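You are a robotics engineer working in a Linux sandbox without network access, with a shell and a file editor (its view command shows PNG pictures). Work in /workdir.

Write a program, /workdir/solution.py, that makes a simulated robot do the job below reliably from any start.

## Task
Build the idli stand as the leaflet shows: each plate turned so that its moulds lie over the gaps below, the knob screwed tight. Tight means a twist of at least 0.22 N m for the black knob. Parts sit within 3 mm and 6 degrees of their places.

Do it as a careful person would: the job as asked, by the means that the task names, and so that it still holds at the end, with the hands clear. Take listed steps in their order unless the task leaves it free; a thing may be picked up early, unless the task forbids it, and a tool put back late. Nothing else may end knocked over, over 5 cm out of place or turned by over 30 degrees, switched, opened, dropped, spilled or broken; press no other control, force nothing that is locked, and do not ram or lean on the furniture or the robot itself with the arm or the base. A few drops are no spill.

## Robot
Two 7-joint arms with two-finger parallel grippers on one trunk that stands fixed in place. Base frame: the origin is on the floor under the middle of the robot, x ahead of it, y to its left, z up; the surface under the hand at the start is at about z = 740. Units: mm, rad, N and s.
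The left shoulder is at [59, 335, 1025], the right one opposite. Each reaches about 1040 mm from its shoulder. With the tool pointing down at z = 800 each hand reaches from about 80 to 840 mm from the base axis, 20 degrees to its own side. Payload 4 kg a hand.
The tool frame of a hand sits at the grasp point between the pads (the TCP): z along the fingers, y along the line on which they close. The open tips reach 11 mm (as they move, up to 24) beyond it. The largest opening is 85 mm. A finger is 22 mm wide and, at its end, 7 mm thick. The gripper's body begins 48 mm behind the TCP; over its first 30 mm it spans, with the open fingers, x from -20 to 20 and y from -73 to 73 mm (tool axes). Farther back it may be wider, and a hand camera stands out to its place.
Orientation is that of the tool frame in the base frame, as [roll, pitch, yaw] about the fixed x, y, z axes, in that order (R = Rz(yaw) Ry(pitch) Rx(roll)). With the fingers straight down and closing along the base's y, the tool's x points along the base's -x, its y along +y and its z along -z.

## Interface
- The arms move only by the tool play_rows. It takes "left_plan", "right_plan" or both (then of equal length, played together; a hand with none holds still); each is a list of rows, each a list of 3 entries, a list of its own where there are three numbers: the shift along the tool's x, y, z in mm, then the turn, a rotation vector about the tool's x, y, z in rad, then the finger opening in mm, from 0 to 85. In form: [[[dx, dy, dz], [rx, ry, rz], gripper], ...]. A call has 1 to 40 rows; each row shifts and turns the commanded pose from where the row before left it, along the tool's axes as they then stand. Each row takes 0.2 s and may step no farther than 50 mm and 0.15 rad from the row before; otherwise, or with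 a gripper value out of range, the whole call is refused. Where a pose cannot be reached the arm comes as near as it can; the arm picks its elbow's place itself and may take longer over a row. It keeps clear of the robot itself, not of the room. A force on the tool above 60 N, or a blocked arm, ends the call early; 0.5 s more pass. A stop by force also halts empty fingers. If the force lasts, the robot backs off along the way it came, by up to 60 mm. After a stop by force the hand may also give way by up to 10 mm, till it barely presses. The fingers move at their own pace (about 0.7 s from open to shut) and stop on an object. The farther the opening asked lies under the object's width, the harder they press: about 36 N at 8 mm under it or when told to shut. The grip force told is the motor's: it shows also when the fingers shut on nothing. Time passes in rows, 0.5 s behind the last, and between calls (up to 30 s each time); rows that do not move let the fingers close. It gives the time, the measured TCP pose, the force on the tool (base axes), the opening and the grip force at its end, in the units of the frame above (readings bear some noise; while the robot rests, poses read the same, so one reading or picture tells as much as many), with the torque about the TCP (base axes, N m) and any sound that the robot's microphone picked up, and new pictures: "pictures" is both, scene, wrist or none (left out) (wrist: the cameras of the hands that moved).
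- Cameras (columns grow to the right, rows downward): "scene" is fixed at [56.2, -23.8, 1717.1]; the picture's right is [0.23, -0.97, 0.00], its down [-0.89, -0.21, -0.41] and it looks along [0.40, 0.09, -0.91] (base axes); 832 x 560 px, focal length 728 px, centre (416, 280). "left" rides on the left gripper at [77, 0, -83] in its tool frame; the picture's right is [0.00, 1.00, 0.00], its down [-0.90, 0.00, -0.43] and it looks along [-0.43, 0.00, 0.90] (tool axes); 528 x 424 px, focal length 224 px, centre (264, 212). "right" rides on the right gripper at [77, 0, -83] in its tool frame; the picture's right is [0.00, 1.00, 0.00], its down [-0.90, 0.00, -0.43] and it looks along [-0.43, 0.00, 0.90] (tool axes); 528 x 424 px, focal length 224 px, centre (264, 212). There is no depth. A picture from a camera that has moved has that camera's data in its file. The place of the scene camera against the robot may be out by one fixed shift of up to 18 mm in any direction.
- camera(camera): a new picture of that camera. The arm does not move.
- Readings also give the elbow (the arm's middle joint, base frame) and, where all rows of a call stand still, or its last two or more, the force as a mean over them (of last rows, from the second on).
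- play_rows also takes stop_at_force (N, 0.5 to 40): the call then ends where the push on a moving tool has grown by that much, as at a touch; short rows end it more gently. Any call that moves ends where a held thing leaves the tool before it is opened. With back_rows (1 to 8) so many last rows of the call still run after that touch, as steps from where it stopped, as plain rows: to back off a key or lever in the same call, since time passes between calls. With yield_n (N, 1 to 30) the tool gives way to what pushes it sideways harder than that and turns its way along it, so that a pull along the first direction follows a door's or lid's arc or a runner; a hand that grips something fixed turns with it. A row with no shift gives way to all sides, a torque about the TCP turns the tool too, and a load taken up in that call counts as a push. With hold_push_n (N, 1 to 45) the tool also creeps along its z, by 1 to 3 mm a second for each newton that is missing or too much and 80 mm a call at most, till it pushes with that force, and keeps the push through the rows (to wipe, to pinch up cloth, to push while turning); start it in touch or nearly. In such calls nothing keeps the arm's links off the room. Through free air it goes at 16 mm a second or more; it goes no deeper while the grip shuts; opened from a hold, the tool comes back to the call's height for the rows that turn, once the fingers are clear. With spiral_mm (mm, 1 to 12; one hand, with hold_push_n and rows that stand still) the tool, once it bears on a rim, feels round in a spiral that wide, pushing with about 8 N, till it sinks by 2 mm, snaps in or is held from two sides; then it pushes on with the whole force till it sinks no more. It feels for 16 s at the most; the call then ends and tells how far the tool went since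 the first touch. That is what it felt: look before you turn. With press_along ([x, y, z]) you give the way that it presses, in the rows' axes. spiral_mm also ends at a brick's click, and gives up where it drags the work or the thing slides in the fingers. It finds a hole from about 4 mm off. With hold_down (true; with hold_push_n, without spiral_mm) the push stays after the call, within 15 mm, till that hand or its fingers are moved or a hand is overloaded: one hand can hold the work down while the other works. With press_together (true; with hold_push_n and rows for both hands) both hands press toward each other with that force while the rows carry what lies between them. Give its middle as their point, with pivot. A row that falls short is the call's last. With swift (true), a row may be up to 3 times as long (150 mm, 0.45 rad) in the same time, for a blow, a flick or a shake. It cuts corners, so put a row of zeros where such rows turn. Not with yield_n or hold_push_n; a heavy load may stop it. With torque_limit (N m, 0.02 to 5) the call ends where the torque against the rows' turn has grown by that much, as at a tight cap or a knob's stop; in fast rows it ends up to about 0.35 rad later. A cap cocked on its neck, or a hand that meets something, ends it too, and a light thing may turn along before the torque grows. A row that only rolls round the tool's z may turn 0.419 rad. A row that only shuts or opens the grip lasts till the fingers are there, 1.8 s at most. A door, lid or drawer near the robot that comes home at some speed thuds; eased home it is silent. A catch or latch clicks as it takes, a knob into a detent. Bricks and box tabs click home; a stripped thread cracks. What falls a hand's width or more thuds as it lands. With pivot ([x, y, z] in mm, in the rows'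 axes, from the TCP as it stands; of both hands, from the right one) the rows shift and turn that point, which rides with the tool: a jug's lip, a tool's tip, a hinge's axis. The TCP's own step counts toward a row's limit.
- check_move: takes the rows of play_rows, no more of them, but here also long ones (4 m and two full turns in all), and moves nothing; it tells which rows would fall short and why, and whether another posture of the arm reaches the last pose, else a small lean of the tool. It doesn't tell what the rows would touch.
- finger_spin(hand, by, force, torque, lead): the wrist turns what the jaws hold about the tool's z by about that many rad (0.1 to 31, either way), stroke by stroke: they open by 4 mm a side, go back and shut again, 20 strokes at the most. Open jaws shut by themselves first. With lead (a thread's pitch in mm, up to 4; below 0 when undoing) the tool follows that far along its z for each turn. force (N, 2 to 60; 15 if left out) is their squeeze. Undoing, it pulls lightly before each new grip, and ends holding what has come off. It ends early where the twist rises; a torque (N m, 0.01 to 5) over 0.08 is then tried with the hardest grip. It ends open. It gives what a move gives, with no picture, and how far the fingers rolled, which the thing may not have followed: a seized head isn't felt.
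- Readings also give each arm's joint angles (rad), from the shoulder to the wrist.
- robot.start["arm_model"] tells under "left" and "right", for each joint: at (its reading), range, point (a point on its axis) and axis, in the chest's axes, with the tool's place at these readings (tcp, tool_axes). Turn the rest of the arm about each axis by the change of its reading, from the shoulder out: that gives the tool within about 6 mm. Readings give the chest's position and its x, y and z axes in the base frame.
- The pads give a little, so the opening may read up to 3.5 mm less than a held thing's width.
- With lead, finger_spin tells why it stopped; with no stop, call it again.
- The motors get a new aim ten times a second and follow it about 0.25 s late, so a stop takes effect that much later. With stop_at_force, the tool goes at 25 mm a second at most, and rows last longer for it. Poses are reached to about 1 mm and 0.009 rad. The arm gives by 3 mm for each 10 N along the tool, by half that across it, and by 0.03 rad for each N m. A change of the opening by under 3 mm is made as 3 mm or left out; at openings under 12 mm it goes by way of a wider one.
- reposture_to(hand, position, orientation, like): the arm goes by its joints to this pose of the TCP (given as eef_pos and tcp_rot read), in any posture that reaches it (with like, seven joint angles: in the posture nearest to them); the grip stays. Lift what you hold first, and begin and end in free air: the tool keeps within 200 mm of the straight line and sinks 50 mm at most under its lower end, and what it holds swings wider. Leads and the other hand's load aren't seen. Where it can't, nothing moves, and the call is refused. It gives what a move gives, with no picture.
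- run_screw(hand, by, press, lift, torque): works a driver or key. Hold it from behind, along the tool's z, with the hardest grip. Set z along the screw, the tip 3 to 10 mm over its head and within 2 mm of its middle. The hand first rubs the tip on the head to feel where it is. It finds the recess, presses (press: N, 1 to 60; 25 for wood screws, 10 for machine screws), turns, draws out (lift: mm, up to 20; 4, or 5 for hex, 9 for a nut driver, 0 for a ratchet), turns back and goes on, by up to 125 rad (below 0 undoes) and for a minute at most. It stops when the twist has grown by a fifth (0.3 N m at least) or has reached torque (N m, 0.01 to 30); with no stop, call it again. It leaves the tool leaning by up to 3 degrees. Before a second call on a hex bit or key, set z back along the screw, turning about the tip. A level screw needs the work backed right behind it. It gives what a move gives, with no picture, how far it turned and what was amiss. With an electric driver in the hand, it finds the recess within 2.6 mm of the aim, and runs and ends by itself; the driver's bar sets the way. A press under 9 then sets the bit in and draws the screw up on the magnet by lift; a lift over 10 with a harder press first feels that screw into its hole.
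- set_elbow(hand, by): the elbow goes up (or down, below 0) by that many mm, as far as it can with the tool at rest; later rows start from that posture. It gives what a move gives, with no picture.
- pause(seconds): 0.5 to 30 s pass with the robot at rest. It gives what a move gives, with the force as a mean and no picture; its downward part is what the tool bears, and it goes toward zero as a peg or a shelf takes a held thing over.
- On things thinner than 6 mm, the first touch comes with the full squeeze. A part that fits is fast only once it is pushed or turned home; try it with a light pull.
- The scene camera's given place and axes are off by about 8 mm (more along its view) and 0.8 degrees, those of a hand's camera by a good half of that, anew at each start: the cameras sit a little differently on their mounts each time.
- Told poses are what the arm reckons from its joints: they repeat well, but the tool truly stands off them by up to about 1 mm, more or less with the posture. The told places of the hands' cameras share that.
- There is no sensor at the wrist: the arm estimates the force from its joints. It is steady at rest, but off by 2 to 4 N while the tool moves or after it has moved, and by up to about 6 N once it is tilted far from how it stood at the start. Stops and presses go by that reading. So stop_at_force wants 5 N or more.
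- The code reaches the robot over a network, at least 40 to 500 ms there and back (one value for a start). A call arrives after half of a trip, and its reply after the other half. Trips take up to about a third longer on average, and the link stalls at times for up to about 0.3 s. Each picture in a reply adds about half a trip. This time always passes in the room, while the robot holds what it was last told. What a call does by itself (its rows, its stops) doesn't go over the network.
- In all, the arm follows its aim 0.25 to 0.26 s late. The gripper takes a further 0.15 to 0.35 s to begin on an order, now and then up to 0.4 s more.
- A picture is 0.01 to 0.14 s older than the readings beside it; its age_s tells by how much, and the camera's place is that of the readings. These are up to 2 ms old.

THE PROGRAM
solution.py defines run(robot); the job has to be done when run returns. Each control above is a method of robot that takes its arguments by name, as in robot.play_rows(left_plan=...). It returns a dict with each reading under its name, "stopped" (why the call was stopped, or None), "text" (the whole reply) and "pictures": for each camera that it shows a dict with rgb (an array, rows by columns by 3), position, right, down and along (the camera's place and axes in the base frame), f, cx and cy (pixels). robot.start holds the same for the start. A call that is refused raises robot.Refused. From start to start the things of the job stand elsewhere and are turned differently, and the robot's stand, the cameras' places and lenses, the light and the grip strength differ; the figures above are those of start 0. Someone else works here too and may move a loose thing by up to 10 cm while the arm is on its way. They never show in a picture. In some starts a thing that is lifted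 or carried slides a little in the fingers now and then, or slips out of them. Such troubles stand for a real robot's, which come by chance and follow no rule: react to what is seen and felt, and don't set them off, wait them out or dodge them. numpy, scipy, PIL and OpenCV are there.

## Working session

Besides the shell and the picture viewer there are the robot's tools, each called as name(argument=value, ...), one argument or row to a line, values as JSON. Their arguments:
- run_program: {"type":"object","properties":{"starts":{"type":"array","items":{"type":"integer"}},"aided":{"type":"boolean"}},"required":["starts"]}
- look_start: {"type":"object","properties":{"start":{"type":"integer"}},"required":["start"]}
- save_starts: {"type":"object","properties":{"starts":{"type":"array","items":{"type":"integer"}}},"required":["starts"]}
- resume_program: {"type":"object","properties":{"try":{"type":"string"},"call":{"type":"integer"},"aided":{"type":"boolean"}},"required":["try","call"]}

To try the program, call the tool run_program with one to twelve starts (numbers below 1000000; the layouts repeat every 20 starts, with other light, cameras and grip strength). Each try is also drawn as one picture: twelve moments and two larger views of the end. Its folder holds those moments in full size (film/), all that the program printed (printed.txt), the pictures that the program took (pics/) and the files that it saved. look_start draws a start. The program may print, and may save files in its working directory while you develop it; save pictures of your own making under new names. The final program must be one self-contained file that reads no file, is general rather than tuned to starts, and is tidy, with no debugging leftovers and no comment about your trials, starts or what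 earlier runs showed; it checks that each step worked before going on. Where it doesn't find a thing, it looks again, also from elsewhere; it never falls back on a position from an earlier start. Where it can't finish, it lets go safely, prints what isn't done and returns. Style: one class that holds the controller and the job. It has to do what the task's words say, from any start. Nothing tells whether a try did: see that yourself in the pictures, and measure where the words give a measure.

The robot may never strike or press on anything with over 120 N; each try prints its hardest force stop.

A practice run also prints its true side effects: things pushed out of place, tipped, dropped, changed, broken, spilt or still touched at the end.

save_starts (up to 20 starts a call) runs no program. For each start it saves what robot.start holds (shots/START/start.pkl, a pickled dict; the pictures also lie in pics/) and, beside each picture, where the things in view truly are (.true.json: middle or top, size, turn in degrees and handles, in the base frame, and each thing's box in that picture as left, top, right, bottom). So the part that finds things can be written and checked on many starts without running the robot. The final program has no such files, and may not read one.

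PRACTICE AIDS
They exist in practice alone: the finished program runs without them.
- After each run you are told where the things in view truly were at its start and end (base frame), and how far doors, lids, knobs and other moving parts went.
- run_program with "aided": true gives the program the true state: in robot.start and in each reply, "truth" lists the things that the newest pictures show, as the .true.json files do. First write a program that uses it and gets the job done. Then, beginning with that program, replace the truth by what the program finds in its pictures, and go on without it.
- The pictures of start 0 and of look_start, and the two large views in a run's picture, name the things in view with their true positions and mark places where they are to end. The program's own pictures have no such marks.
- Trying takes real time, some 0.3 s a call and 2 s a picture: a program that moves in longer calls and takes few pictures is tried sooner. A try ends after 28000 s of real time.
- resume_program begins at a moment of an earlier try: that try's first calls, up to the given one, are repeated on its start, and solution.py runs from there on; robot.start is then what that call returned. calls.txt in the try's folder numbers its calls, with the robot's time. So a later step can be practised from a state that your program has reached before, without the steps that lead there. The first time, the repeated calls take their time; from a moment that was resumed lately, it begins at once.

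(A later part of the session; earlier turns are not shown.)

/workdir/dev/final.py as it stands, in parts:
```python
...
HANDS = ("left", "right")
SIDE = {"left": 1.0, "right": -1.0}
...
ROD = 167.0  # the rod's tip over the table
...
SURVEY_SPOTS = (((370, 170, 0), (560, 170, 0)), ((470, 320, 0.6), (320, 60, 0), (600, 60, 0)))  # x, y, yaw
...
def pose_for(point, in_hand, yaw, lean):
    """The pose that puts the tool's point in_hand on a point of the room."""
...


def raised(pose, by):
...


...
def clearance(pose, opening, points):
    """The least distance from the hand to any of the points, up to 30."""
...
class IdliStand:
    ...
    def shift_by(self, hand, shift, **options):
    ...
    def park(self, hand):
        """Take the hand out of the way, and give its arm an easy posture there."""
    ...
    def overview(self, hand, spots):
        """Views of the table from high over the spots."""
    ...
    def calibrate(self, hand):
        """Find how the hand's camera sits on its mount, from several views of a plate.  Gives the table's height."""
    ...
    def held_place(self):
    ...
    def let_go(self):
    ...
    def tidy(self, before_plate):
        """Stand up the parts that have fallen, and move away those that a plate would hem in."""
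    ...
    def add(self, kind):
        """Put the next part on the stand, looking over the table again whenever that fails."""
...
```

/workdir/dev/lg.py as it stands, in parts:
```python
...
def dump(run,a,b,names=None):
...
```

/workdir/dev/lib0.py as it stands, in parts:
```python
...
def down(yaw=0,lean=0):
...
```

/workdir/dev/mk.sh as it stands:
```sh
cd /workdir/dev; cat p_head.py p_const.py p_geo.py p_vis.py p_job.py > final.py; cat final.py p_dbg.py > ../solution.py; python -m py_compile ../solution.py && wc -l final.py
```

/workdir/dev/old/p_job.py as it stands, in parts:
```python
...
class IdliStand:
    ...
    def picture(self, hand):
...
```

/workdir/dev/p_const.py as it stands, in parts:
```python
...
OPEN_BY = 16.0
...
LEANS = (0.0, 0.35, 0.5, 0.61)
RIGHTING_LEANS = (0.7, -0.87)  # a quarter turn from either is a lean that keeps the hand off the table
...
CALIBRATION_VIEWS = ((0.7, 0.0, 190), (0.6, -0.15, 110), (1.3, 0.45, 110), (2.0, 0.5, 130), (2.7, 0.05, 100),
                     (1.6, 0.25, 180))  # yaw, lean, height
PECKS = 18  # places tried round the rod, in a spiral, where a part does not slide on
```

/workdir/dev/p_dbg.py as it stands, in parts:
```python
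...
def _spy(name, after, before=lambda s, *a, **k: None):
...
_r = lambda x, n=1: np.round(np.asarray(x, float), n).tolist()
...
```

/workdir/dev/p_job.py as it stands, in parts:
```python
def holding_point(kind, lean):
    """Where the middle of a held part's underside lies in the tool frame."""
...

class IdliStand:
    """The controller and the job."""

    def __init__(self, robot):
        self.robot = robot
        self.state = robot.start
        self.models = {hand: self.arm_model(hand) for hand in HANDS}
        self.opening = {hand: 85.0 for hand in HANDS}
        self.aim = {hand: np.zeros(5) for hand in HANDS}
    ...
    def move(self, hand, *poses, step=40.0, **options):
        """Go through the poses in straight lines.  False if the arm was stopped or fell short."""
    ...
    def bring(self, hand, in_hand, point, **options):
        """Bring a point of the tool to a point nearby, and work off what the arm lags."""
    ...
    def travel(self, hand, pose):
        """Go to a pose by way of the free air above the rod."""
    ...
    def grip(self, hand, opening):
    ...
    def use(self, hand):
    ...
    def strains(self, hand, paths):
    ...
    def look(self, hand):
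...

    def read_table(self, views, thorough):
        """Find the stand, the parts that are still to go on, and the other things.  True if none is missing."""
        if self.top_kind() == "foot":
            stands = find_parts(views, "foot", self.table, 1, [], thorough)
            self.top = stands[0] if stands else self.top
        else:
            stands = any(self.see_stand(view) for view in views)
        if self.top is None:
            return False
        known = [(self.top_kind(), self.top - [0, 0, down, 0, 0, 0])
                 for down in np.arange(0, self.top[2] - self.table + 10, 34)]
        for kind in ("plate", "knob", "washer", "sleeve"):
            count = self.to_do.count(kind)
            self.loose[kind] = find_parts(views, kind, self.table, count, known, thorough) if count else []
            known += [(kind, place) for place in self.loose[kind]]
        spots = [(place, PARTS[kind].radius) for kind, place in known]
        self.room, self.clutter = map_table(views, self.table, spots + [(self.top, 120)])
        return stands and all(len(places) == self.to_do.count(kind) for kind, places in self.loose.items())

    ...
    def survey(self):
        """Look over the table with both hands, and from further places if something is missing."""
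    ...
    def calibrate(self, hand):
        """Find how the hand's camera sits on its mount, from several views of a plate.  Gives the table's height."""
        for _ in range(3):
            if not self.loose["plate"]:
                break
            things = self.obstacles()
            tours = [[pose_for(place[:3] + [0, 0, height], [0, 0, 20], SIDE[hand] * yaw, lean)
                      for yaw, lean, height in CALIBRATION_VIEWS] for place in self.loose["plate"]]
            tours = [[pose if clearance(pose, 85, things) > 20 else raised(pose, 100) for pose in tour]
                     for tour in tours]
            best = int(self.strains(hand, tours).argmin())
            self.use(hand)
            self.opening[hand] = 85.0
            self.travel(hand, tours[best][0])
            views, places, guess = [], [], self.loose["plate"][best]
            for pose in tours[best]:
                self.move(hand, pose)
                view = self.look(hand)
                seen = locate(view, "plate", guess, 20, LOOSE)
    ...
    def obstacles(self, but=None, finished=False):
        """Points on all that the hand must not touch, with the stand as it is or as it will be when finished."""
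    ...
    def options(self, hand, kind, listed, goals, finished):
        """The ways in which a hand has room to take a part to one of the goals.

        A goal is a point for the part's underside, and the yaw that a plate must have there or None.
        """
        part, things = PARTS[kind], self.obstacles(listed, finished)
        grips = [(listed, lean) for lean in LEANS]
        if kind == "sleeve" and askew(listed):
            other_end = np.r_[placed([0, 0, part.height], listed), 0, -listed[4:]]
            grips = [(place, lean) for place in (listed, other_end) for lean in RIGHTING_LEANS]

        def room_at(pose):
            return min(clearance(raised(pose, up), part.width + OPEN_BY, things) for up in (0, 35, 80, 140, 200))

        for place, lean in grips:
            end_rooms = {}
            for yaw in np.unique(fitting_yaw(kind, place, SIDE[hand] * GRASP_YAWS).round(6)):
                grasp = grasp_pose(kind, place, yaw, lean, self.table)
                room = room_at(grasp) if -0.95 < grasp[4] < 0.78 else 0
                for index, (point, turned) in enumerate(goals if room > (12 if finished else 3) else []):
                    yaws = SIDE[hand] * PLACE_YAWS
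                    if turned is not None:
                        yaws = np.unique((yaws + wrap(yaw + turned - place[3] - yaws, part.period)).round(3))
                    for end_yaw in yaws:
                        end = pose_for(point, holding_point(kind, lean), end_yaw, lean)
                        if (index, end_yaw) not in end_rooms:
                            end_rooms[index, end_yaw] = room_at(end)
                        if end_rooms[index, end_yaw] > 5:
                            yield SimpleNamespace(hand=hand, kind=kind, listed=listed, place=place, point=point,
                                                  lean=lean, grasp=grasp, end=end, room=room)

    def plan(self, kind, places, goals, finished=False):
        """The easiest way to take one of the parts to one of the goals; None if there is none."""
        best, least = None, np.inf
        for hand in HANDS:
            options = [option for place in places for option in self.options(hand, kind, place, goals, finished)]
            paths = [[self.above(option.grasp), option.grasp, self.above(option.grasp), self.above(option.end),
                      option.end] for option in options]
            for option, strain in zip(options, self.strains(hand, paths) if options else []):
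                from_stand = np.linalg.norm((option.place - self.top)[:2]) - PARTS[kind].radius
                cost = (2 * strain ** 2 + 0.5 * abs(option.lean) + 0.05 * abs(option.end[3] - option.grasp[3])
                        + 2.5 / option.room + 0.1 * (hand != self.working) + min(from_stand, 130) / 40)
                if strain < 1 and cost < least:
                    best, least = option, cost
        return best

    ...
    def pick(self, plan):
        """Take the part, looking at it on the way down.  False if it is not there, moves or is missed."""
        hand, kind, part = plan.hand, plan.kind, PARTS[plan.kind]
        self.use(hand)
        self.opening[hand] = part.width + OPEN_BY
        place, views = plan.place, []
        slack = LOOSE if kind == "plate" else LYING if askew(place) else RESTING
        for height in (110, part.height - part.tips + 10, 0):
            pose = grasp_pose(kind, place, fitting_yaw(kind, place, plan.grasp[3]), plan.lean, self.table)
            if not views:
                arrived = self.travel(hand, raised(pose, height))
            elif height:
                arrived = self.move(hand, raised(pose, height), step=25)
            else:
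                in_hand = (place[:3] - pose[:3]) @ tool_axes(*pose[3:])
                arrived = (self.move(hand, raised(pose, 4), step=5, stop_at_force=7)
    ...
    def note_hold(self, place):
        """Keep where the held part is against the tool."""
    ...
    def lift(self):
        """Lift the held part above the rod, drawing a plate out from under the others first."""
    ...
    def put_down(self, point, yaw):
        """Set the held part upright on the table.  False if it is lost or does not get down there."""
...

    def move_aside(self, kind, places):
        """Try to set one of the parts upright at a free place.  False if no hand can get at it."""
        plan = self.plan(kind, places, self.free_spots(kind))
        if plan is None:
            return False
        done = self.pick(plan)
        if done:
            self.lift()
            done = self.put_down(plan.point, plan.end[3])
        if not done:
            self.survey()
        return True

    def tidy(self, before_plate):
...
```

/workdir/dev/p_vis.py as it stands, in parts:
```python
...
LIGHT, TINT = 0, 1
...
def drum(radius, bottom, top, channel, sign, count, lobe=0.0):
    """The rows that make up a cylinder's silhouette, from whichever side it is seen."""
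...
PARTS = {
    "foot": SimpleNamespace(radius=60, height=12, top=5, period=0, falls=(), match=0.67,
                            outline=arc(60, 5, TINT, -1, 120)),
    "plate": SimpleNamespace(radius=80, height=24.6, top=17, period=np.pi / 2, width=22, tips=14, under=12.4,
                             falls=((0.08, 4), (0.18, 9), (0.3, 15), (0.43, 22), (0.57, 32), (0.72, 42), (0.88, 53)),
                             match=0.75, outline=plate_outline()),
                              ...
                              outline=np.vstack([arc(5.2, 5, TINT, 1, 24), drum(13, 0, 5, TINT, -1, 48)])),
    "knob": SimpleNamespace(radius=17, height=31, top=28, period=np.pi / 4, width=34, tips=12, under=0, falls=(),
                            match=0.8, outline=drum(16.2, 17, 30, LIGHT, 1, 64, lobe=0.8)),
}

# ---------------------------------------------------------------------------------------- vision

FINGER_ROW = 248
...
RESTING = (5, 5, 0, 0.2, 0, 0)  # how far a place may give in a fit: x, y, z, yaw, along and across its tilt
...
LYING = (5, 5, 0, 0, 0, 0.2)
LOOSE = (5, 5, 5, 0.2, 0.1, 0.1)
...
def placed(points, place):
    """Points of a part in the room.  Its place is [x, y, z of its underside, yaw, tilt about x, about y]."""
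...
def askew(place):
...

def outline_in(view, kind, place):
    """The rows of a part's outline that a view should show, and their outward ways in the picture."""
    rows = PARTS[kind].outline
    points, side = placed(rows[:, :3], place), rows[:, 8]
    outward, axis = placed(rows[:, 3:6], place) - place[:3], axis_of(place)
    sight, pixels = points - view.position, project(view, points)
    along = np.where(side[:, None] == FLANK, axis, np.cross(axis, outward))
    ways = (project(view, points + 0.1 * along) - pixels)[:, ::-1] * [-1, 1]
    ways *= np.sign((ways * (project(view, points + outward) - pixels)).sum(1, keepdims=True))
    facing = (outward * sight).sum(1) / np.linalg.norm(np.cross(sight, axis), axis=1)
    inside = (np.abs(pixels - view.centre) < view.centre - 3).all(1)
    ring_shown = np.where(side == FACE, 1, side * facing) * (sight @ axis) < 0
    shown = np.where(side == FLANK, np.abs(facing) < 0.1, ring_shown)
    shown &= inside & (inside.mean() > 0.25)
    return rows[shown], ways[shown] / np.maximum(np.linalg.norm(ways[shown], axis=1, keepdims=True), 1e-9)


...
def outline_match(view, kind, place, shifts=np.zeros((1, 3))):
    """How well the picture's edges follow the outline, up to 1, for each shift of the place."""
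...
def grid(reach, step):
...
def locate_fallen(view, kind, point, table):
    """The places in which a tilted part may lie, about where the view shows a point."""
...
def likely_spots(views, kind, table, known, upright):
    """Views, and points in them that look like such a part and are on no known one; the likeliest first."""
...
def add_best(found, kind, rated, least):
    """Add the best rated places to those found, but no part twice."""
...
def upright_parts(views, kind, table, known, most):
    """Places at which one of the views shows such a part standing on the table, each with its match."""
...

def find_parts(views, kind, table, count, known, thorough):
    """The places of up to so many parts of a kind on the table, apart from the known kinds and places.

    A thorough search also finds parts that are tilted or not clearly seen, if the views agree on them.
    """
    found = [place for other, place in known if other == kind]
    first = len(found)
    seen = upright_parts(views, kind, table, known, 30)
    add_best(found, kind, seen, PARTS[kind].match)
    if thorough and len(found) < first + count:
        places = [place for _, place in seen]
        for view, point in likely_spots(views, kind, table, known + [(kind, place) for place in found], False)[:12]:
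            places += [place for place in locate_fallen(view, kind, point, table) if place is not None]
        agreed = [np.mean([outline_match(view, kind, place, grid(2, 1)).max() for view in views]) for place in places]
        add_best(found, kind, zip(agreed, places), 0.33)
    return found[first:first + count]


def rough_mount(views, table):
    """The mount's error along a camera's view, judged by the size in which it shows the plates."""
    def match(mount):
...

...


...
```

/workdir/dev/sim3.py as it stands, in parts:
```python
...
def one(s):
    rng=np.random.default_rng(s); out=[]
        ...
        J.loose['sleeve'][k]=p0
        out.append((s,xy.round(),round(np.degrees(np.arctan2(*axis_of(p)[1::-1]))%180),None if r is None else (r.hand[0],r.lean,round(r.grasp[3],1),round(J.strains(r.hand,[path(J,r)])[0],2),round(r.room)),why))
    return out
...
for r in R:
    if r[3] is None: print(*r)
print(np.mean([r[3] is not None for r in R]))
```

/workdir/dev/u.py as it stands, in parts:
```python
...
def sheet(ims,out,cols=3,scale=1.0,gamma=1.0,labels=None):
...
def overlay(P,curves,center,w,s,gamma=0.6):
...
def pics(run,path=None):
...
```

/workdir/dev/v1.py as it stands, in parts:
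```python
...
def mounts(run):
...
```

```bash
cd /workdir/dev; for f in p_job p_vis p_const p_geo; do cp $f.py old/${f}_027.py; done; python - <<'E'
import re
def sub(f,a,b):
    s=open(f).read(); assert s.count(a)==1,(f,a,s.count(a)); open(f,'w').write(s.replace(a,b))
sub('p_const.py','''PECKS = 18''','''NEAR_VIEWS = ((0.2, 0.0, 110), (1.7, 0.0, 110))
PECKS = 18''')
sub('p_vis.py','''    "knob": SimpleNamespace(radius=17, height=31, top=28, period=np.pi / 4, width=34, tips=12, under=0, falls=(),
                            match=0.8, outline=drum(16.2, 17, 30, LIGHT, 1, 64, lobe=0.8)),
}
''','''    "knob": SimpleNamespace(radius=17, height=31, top=28, period=np.pi / 4, width=34, tips=12, under=0,
                            falls=((1.17, 9), (np.pi / 2, 16)), match=0.8,
                            outline=drum(16.2, 17, 30, LIGHT, 1, 64, lobe=0.8)),
}
KNOB_STEM = drum(9.5, 0, 17, LIGHT, 1, 24)  # it shows only where the knob lies on its side
''')
sub('p_vis.py','''def outline_in(view, kind, place):
    """The rows of a part's outline that a view should show, and their outward ways in the picture."""
    rows = PARTS[kind].outline
''','''def toppled(place):
    return np.linalg.norm(place[4:]) > 1


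def outline_in(view, kind, place):
    """The rows of a part's outline that a view should show, and their outward ways in the picture."""
    rows = PARTS[kind].outline
    if kind == "knob" and toppled(place):
        rows = np.vstack([rows, KNOB_STEM])
''')
s=open('p_vis.py').read()
a=s.index('def find_parts('); b=s.index('def rough_mount(')
s=s[:a]+'''def agreed_parts(views, kind, table, known, most):
    """Places at which such a part may stand or lie on the table, each with its mean match in all the views."""
    places = [place for _, place in upright_parts(views, kind, table, known, most)]
    for view, point in likely_spots(views, kind, table, known, False)[:most]:
        places += [place for place in locate_fallen(view, kind, point, table) if place is not None]
    return [(np.mean([outline_match(view, kind, place, grid(2, 1)).max() for view in views]), place)
            for place in places]


'''+s[b:]
open('p_vis.py','w').write(s)

sub('p_job.py','''    def read_table(self, views, thorough):''','''    def tour(self, hand, point, stations):
        """The poses from which a hand looks at a point, raised where other things are in the way."""
        things = self.obstacles()
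        poses = [pose_for(point + [0, 0, height], [0, 0, 20], SIDE[hand] * yaw, lean) for yaw, lean, height in stations]
        return [pose if clearance(pose, 85, things) > 20 else raised(pose, 100) for pose in poses]

    def near_views(self, point):
        """Two views from near of a point on the table."""
        hand = min(HANDS, key=lambda name: self.strains(name, [self.tour(name, point, NEAR_VIEWS)])[0])
        self.use(hand)
        self.opening[hand] = 85.0
        views = []
        for pose in self.tour(hand, point, NEAR_VIEWS):
            self.travel(hand, pose)
            views.append(self.look(hand))
        return views

    def find(self, views, kind, count, known, thorough):
        """The places of up to so many parts of a kind on the table, apart from the known kinds and places.

        A thorough search also finds parts that have fallen over.  The small ones it looks at from near.
        """
        found = [place for other, place in known if other == kind]
        first, tried = len(found), []
        add_best(found, kind, upright_parts(views, kind, self.table, known, 30), PARTS[kind].match)
        known = known + [(kind, place) for place in found[first:]]
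        if thorough and len(found) < first + count:
            if kind in ("foot", "plate"):
                add_best(found, kind, agreed_parts(views, kind, self.table, known, 12), 0.33)
            else:
                for _, point in likely_spots(views, kind, self.table, known, False):
                    if len(found) < count and len(tried) < 6 and all(np.linalg.norm(point - old) > 30 for old in tried):
                        tried.append(point)
                        near = self.near_views(np.r_[point[:2], self.table])
                        add_best(found, kind, agreed_parts(near, kind, self.table, known, 4), 0.5)
        return found[first:first + count]

    def read_table(self, views, thorough):''')
sub('p_job.py','find_parts(views, "foot", self.table, 1, [], thorough)','self.find(views, "foot", 1, [], thorough)')
sub('p_job.py','find_parts(views, kind, self.table, count, known, thorough)','self.find(views, kind, count, known, thorough)')
sub('p_job.py','''            things = self.obstacles()
            tours = [[pose_for(place[:3] + [0, 0, height], [0, 0, 20], SIDE[hand] * yaw, lean)
                      for yaw, lean, height in CALIBRATION_VIEWS] for place in self.loose["plate"]]
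            tours = [[pose if clearance(pose, 85, things) > 20 else raised(pose, 100) for pose in tour]
                     for tour in tours]
''','''            tours = [self.tour(hand, place[:3], CALIBRATION_VIEWS) for place in self.loose["plate"]]
''')
sub('p_job.py','''        grips = [(listed, lean) for lean in LEANS]
        if kind == "sleeve" and askew(listed):
            other_end = np.r_[placed([0, 0, part.height], listed), 0, -listed[4:]]
            grips = [(place, lean) for place in (listed, other_end) for lean in RIGHTING_LEANS]
''','''        grips = toppled_grips(kind, listed) if toppled(listed) else [(listed, lean, lean) for lean in LEANS]
''')
sub('p_job.py','for place, lean in grips:','for place, lean, end_lean in grips:')
sub('p_job.py','end = pose_for(point, holding_point(kind, lean), end_yaw, lean)','end = pose_for(point, holding_point(kind, lean), end_yaw, end_lean)')
sub('p_job.py','''                        + 2.5 / option.room + 0.1 * (hand != self.working) + min(from_stand, 130) / 40)''','''                        + 2.5 / option.room + 0.1 * (hand != self.working) + min(from_stand, 130) / 40
                        + 3 * (option.lean != option.end[4]))''')
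sub('p_job.py','''class IdliStand:''','''def toppled_grips(kind, place):
    """Ways to take a part that lies on its side: its place, the hand's lean on it, and the lean to let go in.

    Where the two leans are alike the part ends upright.  The last ways only lay it down elsewhere.
    """
    places, tilt = [place], np.linalg.norm(place[4:])
    if kind == "sleeve":
        places.append(np.r_[placed([0, 0, PARTS[kind].height], place), 0, -place[4:]])
    return ([(either, lean, lean) for either in places for lean in RIGHTING_LEANS]
            + [(place, lean, 0.0) for lean in (tilt, -tilt)])


class IdliStand:''')
sub('p_job.py','''        slack = LOOSE if kind == "plate" else LYING if askew(place) else RESTING
''','''        slack = LOOSE if kind == "plate" else RESTING
''')
sub('p_job.py','''    def move_aside(self, kind, places):''','''    def stand_up(self, plan):
        """Take a part that lies on its side, by feel as it shows only its end to the hand, and set it down."""
        hand = plan.hand
        self.use(hand)
        self.opening[hand] = PARTS[plan.kind].width + OPEN_BY
        if (self.travel(hand, raised(plan.grasp, 40)) and self.move(hand, raised(plan.grasp, 4), step=5, stop_at_force=7)
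                and self.bring(hand, np.zeros(3), plan.grasp[:3], step=2, stop_at_force=7)):
            self.grip(hand, 0)
            self.held = SimpleNamespace(hand=hand, kind=plan.kind, lean=plan.end[4], origin=plan.place,
                                        origin_yaw=plan.grasp[3])
            self.note_hold(plan.place)
            self.put_down(plan.point, plan.end[3])

    def move_aside(self, kind, places):''')
sub('p_job.py','''        done = self.pick(plan)
        if done:
            self.lift()
            done = self.put_down(plan.point, plan.end[3])
        if not done:
            self.survey()
        return True
''','''        if toppled(plan.place):
            self.stand_up(plan)
        elif self.pick(plan):
            self.lift()
            if self.put_down(plan.point, plan.end[3]):
                return True
        self.survey()
        return True
''')
E
cat mk.sh; sh mk.sh; OMP_NUM_THREADS=1 python - <<'E'
s=open('/workdir/dev/sim3.py').read()
s=s.replace("(r.hand[0],r.lean,","(r.hand[0],r.lean,r.end[4],").replace("if r[3] is None: print","if r[3] is None or r[3][1]!=r[3][2]: print")
open('/workdir/dev/sim3.py','w').write(s)
E
OMP_NUM_THREADS=1 python sim3.py
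```

```text
cd /workdir/dev; cat p_head.py p_const.py p_geo.py p_vis.py p_job.py > final.py; cat final.py p_dbg.py > ../solution.py; python -m py_compile ../solution.py && wc -l final.py
1250 final.py
1 [298. -37.] 100 ('l', np.float64(-1.5707963267948968), np.float64(0.0), np.float64(1.8), np.float64(0.0), 30) 
2 [294. -48.] 4 ('l', np.float64(1.5707963267948966), np.float64(0.0), np.float64(0.1), np.float64(0.0), 7) 
3 [345.  25.] 121 None  l:0 r:0
4 [392. 165.] 106 None  l:0 r:0
5 [259. -53.] 13 ('l', np.float64(1.5707963267948966), np.float64(0.0), np.float64(0.2), np.float64(0.1), 30) 
6 [242. 110.] 109 ('r', np.float64(1.5707963267948968), np.float64(0.0), np.float64(-1.2), np.float64(0.15), 26) 
8 [488. -77.] 68 None  l:0 r:0
9 [297.   2.] 43 None  l:0 r:0
13 [285.  33.] 41 ('l', np.float64(-1.5707963267948966), np.float64(0.0), np.float64(0.7), np.float64(0.09), 30) 
13 [353. 102.] 71 ('l', np.float64(-1.5707963267948966), np.float64(0.0), np.float64(1.2), np.float64(0.02), 26) 
13 [262.   8.] 58 None  l:0 r:0
14 [601. 120.] 29 ('l', np.float64(1.5707963267948968), np.float64(0.0), np.float64(3.6), np.float64(0.0), 23) 
14 [384. 220.] 4 None  l:0 r:0
16 [275. 234.] 114 ('r', np.float64(-1.5707963267948963), np.float64(0.0), np.float64(-1.1), np.float64(0.1), 21) 
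16 [339.  52.] 10 ('l', np.float64(1.5707963267948966), np.float64(0.0), np.float64(0.1), np.float64(0.0), 7) 
17 [ 526. -157.] 34 ('r', np.float64(1.5707963267948966), np.float64(0.0), np.float64(-2.5), np.float64(0.0), 4) 
17 [ 359. -143.] 42 ('l', np.float64(1.5707963267948963), np.float64(0.0), np.float64(0.7), np.float64(0.0), 7) 
17 [ 445. -125.] 1 ('r', np.float64(1.5707963267948966), np.float64(0.0), np.float64(0.1), np.float64(0.0), 5) 
18 [511. 106.] 120 ('l', np.float64(-1.5707963267948966), np.float64(0.0), np.float64(2.1), np.float64(0.0), 30) 
18 [443. -83.] 81 ('r', np.float64(-1.5707963267948966), np.float64(0.0), np.float64(-1.7), np.float64(0.0), 13) 
19 [ 377. -101.] 112 None  l:10 17.2/17.2 r:10 2.1/2.1
19 [547. 116.] 60 None  l:0 r:0
0.9
```

```bash
cd /workdir/dev; cat > x_top.py <<'E'

# ---- practice harness: topples small parts, then lets the program stand them up
_spy('stand_up', lambda s, r, b, p: (p.kind, p.hand, _r(p.place, 2), _r(p.lean, 2), _r(p.grasp[3:], 2), _r(p.end[3:], 2), _r(p.room)))
_spy('near_views', lambda s, r, b, p: (_r(p, 0), s.working, _r(s.aim[s.working][2] - s.table, 0)))
def _build(self):
    rng = np.random.default_rng(int(abs(self.state['left_eef_pos'][0]) * 10))
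    for hand in HANDS: self.park(hand)
    for hand in HANDS: self.mount[hand] = rough_mount(self.overview(hand, SURVEY_SPOTS[0]), self.table)
    self.survey()
    self.table = np.mean([self.calibrate(hand) for hand in HANDS[::-1]])
    self.survey()
    for rnd, kind in enumerate(['sleeve', 'knob', 'sleeve', 'knob']):
        if rnd == 2:
            for _ in range(2): self.add(self.to_do[0])
        up = [p for p in self.loose[kind] if not askew(p)]
        plan = self.plan(kind, [up[rng.integers(len(up))]], [(np.r_[self.top[:2], self.table + ROD], None)]) if up else None
        if plan is None or not self.pick(plan):
            self.survey(); continue
        hand = plan.hand
        self.shift_by(hand, [0, 0, rng.uniform(18, 30)], step=25)
        self.move(hand, pose_for(self.held_place()[:3], self.held.point, self.aim[hand][3] + rng.uniform(-0.5, 0.5), self.aim[hand][4] - (0.85 if kind == 'sleeve' else 0.55)))
        print('X fall', kind, _r(self.held_place()[:2], 0))
        self.let_go()
        self.survey()
        self.tidy(False)
        print('X after', {k: [_r(p[:2], 0) + [bool(askew(p))] for p in self.loose[k]] for k in ('sleeve', 'knob')})
    return 0
IdliStand.build = _build
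E
cat final.py p_dbg.py x_top.py > ../solution.py
```

```text
(no output)
```

run_program(
  starts=[0,2,7,8,9,12,14,17],
  aided=true,
)

```text
start 0: the program ran to its end; ended at 1103 s after 591 calls; force stops 0; side effects: none; picture: runs/028_start0/film.png
truly, at the start (base frame, mm): idli stand foot middle [509.0, -12.0, 823.0], turned -93.0 degrees; spacer sleeve middle [341.0, -10.0, 751.0], turned 113.0 degrees; idli plate middle [333.0, 221.0, 752.0], turned 105.0 degrees; spacer sleeve middle [354.0, 79.0, 751.0], turned 94.0 degrees; idli plate middle [316.0, -232.0, 752.0], turned -91.0 degrees; spacer sleeve middle [410.0, 94.0, 751.0], turned -153.0 degrees; idli plate middle [550.0, 231.0, 752.0], turned 74.0 degrees; spacer sleeve middle [243.0, 7.0, 751.0], turned -111.0 degrees; idli plate middle [532.0, -213.0, 752.0], turned 132.0 degrees; red washer middle [386.0, 7.0, 742.0], turned -23.0 degrees; black knob middle [362.0, -89.0, 755.0], turned 169.0 degrees; chilli chutney middle [480.0, -431.0, 757.0], turned -65.0 degrees; samosa middle [400.0, -430.0, 757.0], turned 21.0 degrees; leaflet middle [787.0, 8.0, 873.0], turned -96.0 degrees; steel tray middle [395.0, -470.0, 745.0], turned 90.0 degrees; samosa middle [315.0, -431.0, 757.0], turned 7.0 degrees
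truly, at the end (base frame, mm): 
589 The idli stand is built and its knob is tight, at about 0.00 N m.

start 2: the program ran to its end; ended at 1920 s after 982 calls; force stops 0; side effects: none; picture: runs/028_start2/film.png
truly, at the start (base frame, mm): idli stand foot middle [508.0, -45.0, 823.0], turned 90.0 degrees; spacer sleeve middle [312.0, -34.0, 751.0], turned -82.0 degrees; idli plate middle [383.0, 199.0, 752.0], turned -166.0 degrees; spacer sleeve middle [404.0, -117.0, 751.0], turned -31.0 degrees; idli plate middle [370.0, -251.0, 752.0], turned 93.0 degrees; spacer sleeve middle [514.0, 62.0, 751.0], turned 71.0 degrees; idli plate middle [598.0, 236.0, 752.0], turned 90.0 degrees; spacer sleeve middle [275.0, -81.0, 751.0], turned 160.0 degrees; idli plate middle [588.0, -276.0, 752.0], turned 122.0 degrees; red washer middle [455.0, 69.0, 742.0], turned 121.0 degrees; black knob middle [570.0, 78.0, 755.0], turned 143.0 degrees; chilli chutney middle [530.0, -481.0, 757.0], turned -65.0 degrees; samosa middle [450.0, -480.0, 757.0], turned 21.0 degrees; samosa middle [365.0, -481.0, 757.0], turned 7.0 degrees; steel tray middle [445.0, -520.0, 745.0], turned 90.0 degrees; mint chutney middle [530.0, -559.0, 757.0], turned -90.0 degrees
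truly, at the end (base frame, mm): idli stand foot middle [553.0, -27.0, 823.0], turned 92.0 degrees; spacer sleeve middle [312.0, -34.0, 751.0], turned -82.0 degrees; idli plate middle [383.0, 199.0, 752.0], turned -166.0 degrees; spacer sleeve middle [368.0, 0.0, 751.0], turned 56.0 degrees; idli plate middle [370.0, -251.0, 752.0], turned 93.0 degrees; idli plate middle [554.0, -27.0, 774.0], turned 58.0 degrees; spacer sleeve middle [324.0, -52.0, 748.0], turned 119.0 degrees; idli plate middle [588.0, -276.0, 752.0], turned 122.0 degrees; red washer middle [455.0, 69.0, 742.0], turned 121.0 degrees; black knob middle [658.0, 113.0, 755.0], turned 47.0 degrees; fennel cup middle [340.0, 440.0, 761.0], turned 170.0 degrees; turmeric cup middle [348.0, 532.0, 761.0], turned 130.0 degrees; samosa middle [365.0, -481.0, 757.0], turned 7.0 degrees; samosa middle [355.0, -560.0, 757.0], turned -180.0 degrees; samosa middle [450.0, -480.0, 757.0], turned 21.0 degrees; samosa middle [441.0, -560.0, 757.0], turned -166.0 degrees
979 The idli stand is built and its knob is tight, at about 0.00 N m.

start 7: the program ran to its end; ended at 2463 s after 1298 calls; force stops 0; side effects: none; picture: runs/028_start7/film.png
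truly, at the start (base frame, mm): idli stand foot middle [455.0, 15.0, 823.0], turned 86.0 degrees; spacer sleeve middle [586.0, 70.0, 751.0], turned 68.0 degrees; idli plate middle [359.0, 259.0, 752.0], turned 97.0 degrees; spacer sleeve middle [353.0, -3.0, 751.0], turned -156.0 degrees; idli plate middle [353.0, -219.0, 752.0], turned 161.0 degrees; spacer sleeve middle [223.0, -81.0, 751.0], turned 95.0 degrees; idli plate middle [555.0, 205.0, 752.0], turned 2.0 degrees; spacer sleeve middle [325.0, 107.0, 751.0], turned -30.0 degrees; idli plate middle [530.0, -205.0, 752.0], turned 128.0 degrees; red washer middle [610.0, -46.0, 742.0], turned 103.0 degrees; black knob middle [292.0, -24.0, 755.0], turned -58.0 degrees; chilli chutney middle [480.0, -431.0, 757.0], turned -65.0 degrees; samosa middle [400.0, -430.0, 757.0], turned 21.0 degrees; steel tray middle [395.0, -470.0, 745.0], turned 90.0 degrees; samosa middle [316.0, -430.0, 757.0], turned 7.0 degrees; mint chutney middle [480.0, -509.0, 757.0], turned -90.0 degrees
truly, at the end (base frame, mm): idli stand foot middle [482.0, -4.0, 823.0], turned 85.0 degrees; spacer sleeve middle [310.0, -59.0, 751.0], turned 65.0 degrees; idli plate middle [359.0, 259.0, 752.0], turned 97.0 degrees; spacer sleeve middle [482.0, -4.0, 763.0], turned -154.0 degrees; idli plate middle [353.0, -219.0, 752.0], turned 161.0 degrees; spacer sleeve middle [223.0, -81.0, 751.0], turned 95.0 degrees; idli plate middle [555.0, 205.0, 752.0], turned 2.0 degrees; spacer sleeve middle [358.0, 124.0, 748.0], turned 51.0 degrees; idli plate middle [530.0, -205.0, 752.0], turned 128.0 degrees; red washer middle [308.0, 59.0, 742.0], turned 107.0 degrees; black knob middle [263.0, -113.0, 755.0], turned -56.0 degrees; samosa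 middle [391.0, -510.0, 757.0], turned -166.0 degrees; fennel cup middle [290.0, 490.0, 761.0], turned 170.0 degrees; samosa middle [306.0, -510.0, 757.0], turned -180.0 degrees; samosa middle [400.0, -430.0, 757.0], turned 21.0 degrees; samosa middle [316.0, -430.0, 757.0], turned 7.0 degrees
1296 Not finished: too many attempts have failed.  Still to do: plate, sleeve, plate, sleeve, plate, sleeve, plate, washer, knob, tighten the knob.

start 8: the program ran to its end; ended at 2362 s after 1260 calls; force stops 0; side effects: none; picture: runs/028_start8/film.png
truly, at the start (base frame, mm): idli stand foot middle [583.0, 14.0, 823.0], turned 87.0 degrees; spacer sleeve middle [397.0, -60.0, 751.0], turned 85.0 degrees; idli plate middle [438.0, 208.0, 752.0], turned 106.0 degrees; spacer sleeve middle [399.0, -20.0, 751.0], turned 60.0 degrees; idli plate middle [407.0, -256.0, 752.0], turned 6.0 degrees; spacer sleeve middle [439.0, -104.0, 751.0], turned -112.0 degrees; idli plate middle [646.0, 223.0, 752.0], turned 83.0 degrees; spacer sleeve middle [684.0, 21.0, 751.0], turned 3.0 degrees; idli plate middle [634.0, -259.0, 752.0], turned -22.0 degrees; red washer middle [612.0, -84.0, 742.0], turned -179.0 degrees; black knob middle [466.0, -45.0, 755.0], turned 156.0 degrees; samosa middle [500.0, -430.0, 757.0], turned 21.0 degrees; samosa middle [416.0, -430.0, 757.0], turned 7.0 degrees; chilli chutney middle [580.0, -431.0, 757.0], turned -65.0 degrees; steel tray middle [495.0, -470.0, 745.0], turned 90.0 degrees; samosa middle [491.0, -510.0, 757.0], turned -166.0 degrees
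truly, at the end (base frame, mm): 
1258 The idli stand is built and its knob is tight, at about 0.00 N m.

start 9: the program ran to its end; ended at 2360 s after 1253 calls; force stops 0; side effects: spice lid was pushed out of place; picture: runs/028_start9/film.png
truly, at the start (base frame, mm): idli stand foot middle [473.0, 28.0, 823.0], turned 89.0 degrees; spacer sleeve middle [289.0, 60.0, 751.0], turned 6.0 degrees; idli plate middle [340.0, 194.0, 752.0], turned 176.0 degrees; spacer sleeve middle [271.0, 8.0, 751.0], turned 118.0 degrees; idli plate middle [351.0, -238.0, 752.0], turned 146.0 degrees; spacer sleeve middle [596.0, 4.0, 751.0], turned 116.0 degrees; idli plate middle [554.0, 226.0, 752.0], turned 69.0 degrees; spacer sleeve middle [263.0, -73.0, 751.0], turned 115.0 degrees; idli plate middle [545.0, -206.0, 752.0], turned 130.0 degrees; red washer middle [341.0, 59.0, 742.0], turned 61.0 degrees; black knob middle [360.0, -71.0, 755.0], turned 77.0 degrees; chilli chutney middle [480.0, -431.0, 757.0], turned -65.0 degrees; samosa middle [400.0, -430.0, 757.0], turned 21.0 degrees; spice tin lid middle [465.0, 490.0, 756.0], turned 90.0 degrees; leaflet middle [797.0, 9.0, 873.0], turned -84.0 degrees; steel tray middle [395.0, -470.0, 745.0], turned 90.0 degrees
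truly, at the end (base frame, mm): idli stand foot middle [473.0, 27.0, 823.0], turned 89.0 degrees; spacer sleeve middle [289.0, 60.0, 751.0], turned 6.0 degrees; idli plate middle [340.0, 194.0, 752.0], turned 176.0 degrees; spacer sleeve middle [271.0, 8.0, 751.0], turned 118.0 degrees; idli plate middle [351.0, -238.0, 752.0], turned 146.0 degrees; spacer sleeve middle [472.0, 27.0, 763.0], turned 103.0 degrees; idli plate middle [554.0, 226.0, 752.0], turned 69.0 degrees; spacer sleeve middle [286.0, -65.0, 748.0], turned 87.0 degrees; idli plate middle [545.0, -206.0, 752.0], turned 130.0 degrees; red washer middle [341.0, 59.0, 742.0], turned 61.0 degrees; black knob middle [295.0, -109.0, 755.0], turned 77.0 degrees; samosa middle [391.0, -510.0, 757.0], turned -166.0 degrees; fennel cup middle [290.0, 490.0, 761.0], turned 170.0 degrees; samosa middle [400.0, -430.0, 757.0], turned 21.0 degrees; samosa middle [306.0, -510.0, 757.0], turned -180.0 degrees; samosa middle [316.0, -430.0, 757.0], turned 7.0 degrees
1251 Not finished: too many attempts have failed.  Still to do: plate, sleeve, plate, sleeve, plate, sleeve, plate, washer, knob, tighten the knob.

start 12: the program ran to its end; ended at 819 s after 475 calls; force stops 0; side effects: none; picture: runs/028_start12/film.png
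truly, at the start (base frame, mm): idli stand foot middle [393.0, -117.0, 823.0], turned 24.0 degrees; spacer sleeve middle [275.0, 11.0, 751.0], turned -120.0 degrees; idli plate middle [334.0, 171.0, 752.0], turned -101.0 degrees; spacer sleeve middle [397.0, 21.0, 751.0], turned -179.0 degrees; idli plate middle [329.0, -375.0, 752.0], turned 90.0 degrees; spacer sleeve middle [260.0, -190.0, 751.0], turned 178.0 degrees; idli plate middle [525.0, 88.0, 752.0], turned 92.0 degrees; spacer sleeve middle [355.0, -253.0, 751.0], turned -105.0 degrees; idli plate middle [517.0, -314.0, 752.0], turned -96.0 degrees; red washer middle [326.0, 2.0, 742.0], turned -122.0 degrees; black knob middle [260.0, -107.0, 755.0], turned 136.0 degrees; chilli chutney middle [480.0, -531.0, 757.0], turned -65.0 degrees; samosa middle [400.0, -530.0, 757.0], turned 21.0 degrees; mint chutney middle [480.0, -609.0, 757.0], turned -90.0 degrees; steel tray middle [395.0, -570.0, 745.0], turned 90.0 degrees; samosa middle [316.0, -530.0, 757.0], turned 7.0 degrees
truly, at the end (base frame, mm): 
473 The idli stand is built and its knob is tight, at about 0.00 N m.

start 14: the program ran to its end; ended at 3000 s after 1364 calls; force stops 0; side effects: none; picture: runs/028_start14/film.png
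truly, at the start (base frame, mm): idli stand foot middle [503.0, 100.0, 823.0], turned 79.0 degrees; spacer sleeve middle [635.0, 175.0, 751.0], turned 149.0 degrees; idli plate middle [346.0, 324.0, 752.0], turned -179.0 degrees; spacer sleeve middle [298.0, 152.0, 751.0], turned 57.0 degrees; idli plate middle [393.0, -142.0, 752.0], turned 157.0 degrees; spacer sleeve middle [366.0, 184.0, 751.0], turned -113.0 degrees; idli plate middle [537.0, 287.0, 752.0], turned -179.0 degrees; spacer sleeve middle [497.0, -2.0, 751.0], turned -139.0 degrees; idli plate middle [586.0, -178.0, 752.0], turned 126.0 degrees; red washer middle [307.0, -2.0, 742.0], turned -123.0 degrees; black knob middle [660.0, 59.0, 755.0], turned -47.0 degrees; spice tin lid middle [515.0, 540.0, 756.0], turned 90.0 degrees; chilli chutney middle [530.0, -381.0, 757.0], turned -65.0 degrees; fennel cup middle [340.0, 540.0, 761.0], turned 170.0 degrees; samosa middle [450.0, -380.0, 757.0], turned 21.0 degrees; leaflet middle [823.0, 1.0, 873.0], turned -94.0 degrees
truly, at the end (base frame, mm): idli stand foot middle [503.0, 101.0, 823.0], turned 79.0 degrees; spacer sleeve middle [618.0, 235.0, 748.0], turned 92.0 degrees; idli plate middle [346.0, 324.0, 752.0], turned -179.0 degrees; spacer sleeve middle [298.0, 152.0, 751.0], turned 57.0 degrees; idli plate middle [393.0, -142.0, 752.0], turned 157.0 degrees; spacer sleeve middle [611.0, -45.0, 751.0], turned 147.0 degrees; idli plate middle [504.0, 101.0, 774.0], turned 124.0 degrees; idli plate middle [586.0, -178.0, 752.0], turned 126.0 degrees; red washer middle [307.0, -2.0, 742.0], turned -123.0 degrees; black knob middle [714.0, 28.0, 761.0], turned 163.0 degrees; samosa middle [356.0, -460.0, 757.0], turned -180.0 degrees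; fennel cup middle [340.0, 540.0, 761.0], turned 170.0 degrees; samosa middle [441.0, -460.0, 757.0], turned -166.0 degrees; samosa middle [366.0, -380.0, 757.0], turned 7.0 degrees; samosa middle [450.0, -380.0, 757.0], turned 21.0 degrees; steel tray middle [445.0, -420.0, 745.0], turned 90.0 degrees
1361 The idli stand is built and its knob is tight, at about 0.00 N m.

start 17: the program ran to its end; ended at 1564 s after 852 calls; force stops 0; side effects: none; picture: runs/028_start17/film.png
truly, at the start (base frame, mm): idli stand foot middle [613.0, -67.0, 823.0], turned 2.0 degrees; spacer sleeve middle [514.0, -138.0, 751.0], turned -123.0 degrees; idli plate middle [372.0, 122.0, 752.0], turned 80.0 degrees; spacer sleeve middle [425.0, -144.0, 751.0], turned -66.0 degrees; idli plate middle [346.0, -347.0, 752.0], turned -98.0 degrees; spacer sleeve middle [562.0, -251.0, 751.0], turned -118.0 degrees; idli plate middle [583.0, 146.0, 752.0], turned 90.0 degrees; spacer sleeve middle [516.0, -190.0, 751.0], turned -151.0 degrees; idli plate middle [567.0, -372.0, 752.0], turned 176.0 degrees; red washer middle [352.0, -111.0, 742.0], turned 72.0 degrees; black knob middle [634.0, -191.0, 755.0], turned -61.0 degrees; chilli chutney middle [530.0, -531.0, 757.0], turned -65.0 degrees; samosa middle [450.0, -530.0, 757.0], turned 21.0 degrees; samosa middle [366.0, -530.0, 757.0], turned 7.0 degrees; leaflet middle [833.0, -188.0, 873.0], turned -93.0 degrees; steel tray middle [445.0, -570.0, 745.0], turned 90.0 degrees
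truly, at the end (base frame, mm): idli stand foot middle [614.0, -67.0, 823.0], turned 2.0 degrees; idli plate middle [372.0, 122.0, 752.0], turned 80.0 degrees; spacer sleeve middle [442.0, 14.0, 751.0], turned -168.0 degrees; idli plate middle [346.0, -347.0, 752.0], turned -98.0 degrees; spacer sleeve middle [562.0, -251.0, 751.0], turned -118.0 degrees; idli plate middle [583.0, 146.0, 752.0], turned 90.0 degrees; spacer sleeve middle [370.0, -17.0, 751.0], turned -91.0 degrees; idli plate middle [615.0, -67.0, 774.0], turned -147.0 degrees; red washer middle [352.0, -111.0, 742.0], turned 72.0 degrees; black knob middle [480.0, -90.0, 755.0], turned -139.0 degrees; turmeric cup middle [348.0, 482.0, 761.0], turned 130.0 degrees; samosa middle [366.0, -530.0, 757.0], turned 7.0 degrees; fennel cup middle [340.0, 390.0, 761.0], turned 170.0 degrees; mustard cup middle [340.0, 574.0, 761.0], turned 90.0 degrees; samosa middle [450.0, -530.0, 757.0], turned 21.0 degrees; samosa middle [356.0, -610.0, 757.0], turned -180.0 degrees
850 The idli stand is built and its knob is tight, at about 0.00 N m.
```

```bash
cd /workdir/dev; for s in 0 12 17 ; do echo == $s; grep "X \|stand_up\|near_views\|put_down\|read_table True" ../runs/028_start$s/notes.txt | sed "s/'plate': \[\[[^}]*'knob'/'knob'/; s/\.0\b//g" | cut -c1-210 | head -60; done
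```

```text
== 0
107 X fall sleeve [410, 93]
153 near_views [464, 494, 741] left 130
161 near_views [421, 102, 741] left 130
169 near_views [394, 426, 741] left 130
177 near_views [424, 399, 741] left 130
185 near_views [457, 384, 741] left 130
193 near_views [378, 456, 741] left 130
193 read_table True False [508, -11] {'knob': [[361, -88]], 'washer': [[385, 7]], 'sleeve': [[243, 7], [340, -10], [353, 79]]}
193 X after {'sleeve': [[243, 7, False], [340, -10, False], [353, 79, False]], 'knob': [[361, -88, False]]}
209 X fall knob [361, -88]
254 near_views [650, -600, 741] right 130
261 near_views [334, -576, 741] right 230
270 near_views [388, -82, 741] left 130
278 near_views [464, 495, 741] left 130
286 near_views [427, 90, 741] left 130
286 read_table True True [509, -12] {'knob': [[368, -85, 757, 1.57]], 'washer': [[387, 8]], 'sleeve': [[242, 7], [342, -9], [353, 78], [435, 96, 750, 1.57]]}
297 put_down False [295, -60, 741]
297 stand_up knob left [368.33, -84.51, 756.64, 0.1, -0.72, 1.39] 1.57 [0.52, -0] [0.6, 0] 30
340 near_views [652, -598, 741] right 130
350 near_views [306, -46, 741] left 130
358 near_views [468, 494, 741] left 130
358 read_table True True [508, -11] {'knob': [[295, -60, 757, 1.57]], 'washer': [[387, 8]], 'sleeve': [[243, 7], [353, 79], [342, -9], [457, 487, 750, 1.62]]}
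370 put_down True [265, 105, 741]
370 stand_up knob left [294.88, -60, 756.64, -0.39, -0.89, 1.3] -0.87 [3.7, 0.7] [0.6, -0.87] 5
411 near_views [464, 495, 741] left 130
419 near_views [428, 90, 741] left 130
419 read_table True True [508, -11] {'knob': [[267, 108]], 'washer': [[386, 7]], 'sleeve': [[242, 7], [353, 78], [342, -9], [434, 101, 750, 1.62]]}
432 put_down True [295, 45, 741]
432 stand_up sleeve left [433.77, 100.95, 749.64, 0, 0.6, -1.5] -0.87 [0.42, 0.75] [0.6, -0.87] 14.6
446 X after {'sleeve': [[296, 47, False], [342, -9, False], [245, 9, False], [353, 78, False]], 'knob': [[266, 109, False]]}
522 X fall sleeve [243, 8]
538 X after {'sleeve': [[342, -9, False], [279, 20, False], [293, 45, False]], 'knob': [[266, 109, False]]}
553 X fall knob [266, 108]
589 read_table True True [508, -14] {'knob': [[341, 120]], 'washer': [[387, 8]], 'sleeve': [[277, 19], [294, 45], [340, -10]]}
589 X after {'sleeve': [[277, 19, False], [294, 45, False], [340, -10, False]], 'knob': [[341, 120, False]]}
== 12
106 X fall sleeve [276, 9]
151 near_views [463, 392, 741] left 130
159 near_views [290, -2, 741] left 130
159 read_table True True [387, -114] {'knob': [[259, -108]], 'washer': [[325, 1]], 'sleeve': [[260, -191], [355, -253], [397, 19], [302, 5, 750, 1.57]]}
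170 put_down True [565, -45, 741]
170 stand_up sleeve left [302.08, 4.63, 750.36, 0, 0.03, -1.57] -0.87 [0.06, 0.7] [1.8, -0.87] 16
184 X after {'sleeve': [[259, -191, False], [397, 19, False], [355, -253, False], [567, -47, False]], 'knob': [[259, -108, False]]}
201 X fall knob [258, -107]
244 near_views [268, -86, 741] left 130
244 read_table True True [388, -115] {'knob': [[262, -104, 757, 1.57]], 'washer': [[325, 1]], 'sleeve': [[567, -47], [260, -191], [355, -254], [397, 19]]}
255 put_down True [580, -120, 741]
255 stand_up knob left [262.13, -103.71, 757.36, -0.39, -0.9, 1.29] 0.7 [0.65, -0.87] [0.6, 0.7] 9.6
269 X after {'sleeve': [[259, -191, False], [355, -254, False], [397, 19, False], [567, -48, False]], 'knob': [[577, -120, False]]}
344 X fall sleeve [258, -189]
388 near_views [463, 392, 741] left 130
396 near_views [290, -189, 741] left 130
396 read_table True True [392, -119] {'knob': [[578, -120]], 'washer': [[325, 1]], 'sleeve': [[567, -47], [356, -253], [279, -186, 750, 1.65]]}
407 put_down True [460, 210, 741]
407 stand_up sleeve left [300.45, -188.22, 748.65, 0, -0.14, -1.64] 0.7 [3.02, -0.95] [1.8, 0.7] 21.1
421 X after {'sleeve': [[461, 210, False], [355, -254, False], [567, -48, False]], 'knob': [[577, -120, False]]}
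437 X fall knob [576, -121]
473 read_table True True [393, -119] {'knob': [[633, -153]], 'washer': [[325, 1]], 'sleeve': [[567, -47], [355, -253], [461, 210]]}
473 X after {'sleeve': [[567, -47, False], [355, -253, False], [461, 210, False]], 'knob': [[633, -153, False]]}
== 17
52 read_table True True [612, -64] {'knob': [[632, -184]], 'washer': [[351, -111]], 'sleeve': [[510, -130], [510, -183], [420, -137], [556, -244]]}
128 read_table True True [612, -63] {'knob': [[632, -192]], 'washer': [[351, -112]], 'sleeve': [[515, -189], [514, -137], [424, -144], [561, -251]]}
146 X fall sleeve [514, -191]
191 near_views [514, 393, 741] left 130
201 near_views [490, -204, 741] right 130
211 near_views [427, 368, 741] left 130
219 near_views [436, 336, 741] left 130
227 near_views [436, 426, 741] left 130
235 near_views [470, 300, 741] left 130
235 read_table True False [611, -69] {'knob': [[632, -192]], 'washer': [[351, -112]], 'sleeve': [[515, -137], [425, -144], [561, -251]]}
235 X after {'sleeve': [[515, -137, False], [425, -144, False], [561, -251, False]], 'knob': [[632, -192, False]]}
253 X fall knob [634, -193]
296 near_views [634, -189, 741] right 130
306 near_views [517, 394, 741] left 130
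316 near_views [492, -204, 741] right 130
316 read_table True True [611, -68] {'knob': [[627, -185, 750, 1.19]], 'washer': [[351, -111]], 'sleeve': [[514, -137], [424, -144], [561, -251], [496, -218, 750, 1.6]]}
329 put_down True [430, -60, 741]
329 stand_up knob right [627.47, -185.23, 750.31, 0.14, 1.03, 0.59] 0.7 [-1.09, -0.49] [-1.2, 0.7] 15.9
372 near_views [512, 396, 741] left 130
382 near_views [492, -204, 741] right 130
392 near_views [442, 327, 741] left 130
400 near_views [427, 369, 741] left 130
408 near_views [474, 298, 741] left 130
416 near_views [436, 426, 741] left 130
416 read_table True False [613, -63] {'knob': [[429, -59]], 'washer': [[351, -112]], 'sleeve': [[514, -137], [424, -144], [561, -251]]}
416 X after {'sleeve': [[514, -137, False], [424, -144, False], [561, -251, False]], 'knob': [[429, -59, False]]}
437 put_down False [514, -139, 741]
480 near_views [517, 394, 741] left 130
490 near_views [490, -204, 741] right 130
500 near_views [427, 369, 741] left 130
508 near_views [445, 322, 741] left 130
516 near_views [432, 417, 741] left 130
524 near_views [450, 444, 741] left 130
524 read_table True False [613, -65] {'knob': [[429, -62]], 'washer': [[351, -111]], 'sleeve': [[424, -144], [548, -168], [561, -251]]}
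603 X fall sleeve [424, -145]
648 near_views [514, 394, 741] left 130
658 near_views [438, -165, 741] right 130
658 read_table True True [614, -68] {'knob': [[429, -59]], 'washer': [[351, -112]], 'sleeve': [[561, -251], [510, 385, 750, 1.62], [433, -185, 750, 1.58]]}
667 put_down False [445, 15, 741]
667 stand_up sleeve left [510.27, 385.32, 750.31, 0, -1.22, 1.06] 1.62 [0.82, -0] [0.6, 0] 14.4
708 near_views [516, 393, 741] left 130
718 near_views [438, -165, 741] right 130
726 near_views [500, -202, 741] right 130
726 read_table True True [615, -65] {'knob': [[429, -60]], 'washer': [[351, -112]], 'sleeve': [[561, -251], [434, -185, 750, 1.57], [497, -219, 750, 1.57]]}
739 put_down True [445, 15, 741]
739 stand_up sleeve left [449.56, -170.01, 750.24, 0, 1.09, -1.14] -0.87 [0.72, 0.7] [0.6, -0.87] 3.9
780 near_views [514, 394, 741] left 130
790 near_views [492, -204, 741] right 130
790 read_table True True [614, -64] {'knob': [[429, -60]], 'washer': [[351, -112]], 'sleeve': [[441, 14], [561, -251], [497, -218, 750, 1.57]]}
802 put_down True [370, -15, 741]
802 stand_up sleeve right [502.04, -196.67, 750.26, 0, 1.53, -0.38] 0.7 [-1.85, -0.87] [-1.2, 0.7] 17.3
816 X after {'sleeve': [[370, -15, False], [443, 15, False], [561, -251, False]], 'knob': [[429, -62, False]]}
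834 X fall knob [429, -63]
850 X after {'sleeve': [[443, 16, False], [370, -15, False], [561, -251, False]], 'knob': [[480, -94, False]]}
```

```bash
cd /workdir/dev; cat > v2.py <<'E'
exec(open('v1.py').read().split("if __name__")[0])
import pickle
D=[]
for s in (0,2,7,8,9,12,14,17):
    run='028_start%d'%s; M,table=mounts(run); P=[p for p in pics(run) if 'near_views' in p['fr']]
    pts=[ast.literal_eval(re.search(r'\[.*\]',l)[0]) for l in open(f'/workdir/runs/{run}/notes.txt') if 'near_views' in l]
    seen={}
    for k,pt in enumerate(pts):
        g=P[2*k:2*k+2]; T=things(g); near=[t for t in T if np.linalg.norm(np.array(t['centre'][:2])-pt[:2])<30]
        key=(round(pt[0]/20),round(pt[1]/20),len(near)); seen[key]=seen.get(key,0)+1
        if seen[key]>(2 if near else 1): continue
        D.append(dict(run=run,i=g[0]['i'],pt=np.array(pt,float),pics=[{k:p[k] for k in ('rgb','position','right','down','along','f','cx','cy','cam')} for p in g],M=M,table=table,T=T,near=near))
pickle.dump(D,open('near.pkl','wb')); print(len(D),sum(bool(d['near']) for d in D))
ims=[];lab=[]
for d in D:
    if d['near']:
        t=d['near'][0]
        for p in d['pics']:
            c=np.array(t['centre']); dist=np.linalg.norm(c-p['position']); im=overlay(p,[],c,int(224*34/dist),1,gamma=0.7); ims.append(cv2.resize(im,(120,120),interpolation=cv2.INTER_CUBIC)); lab.append('%s:%d t%d'%(d['run'][9:],d['i'],t['tilt']))
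sheet(ims[:120],'o.png',cols=12,labels=lab)
E
python v2.py
```

```text
76 28
```

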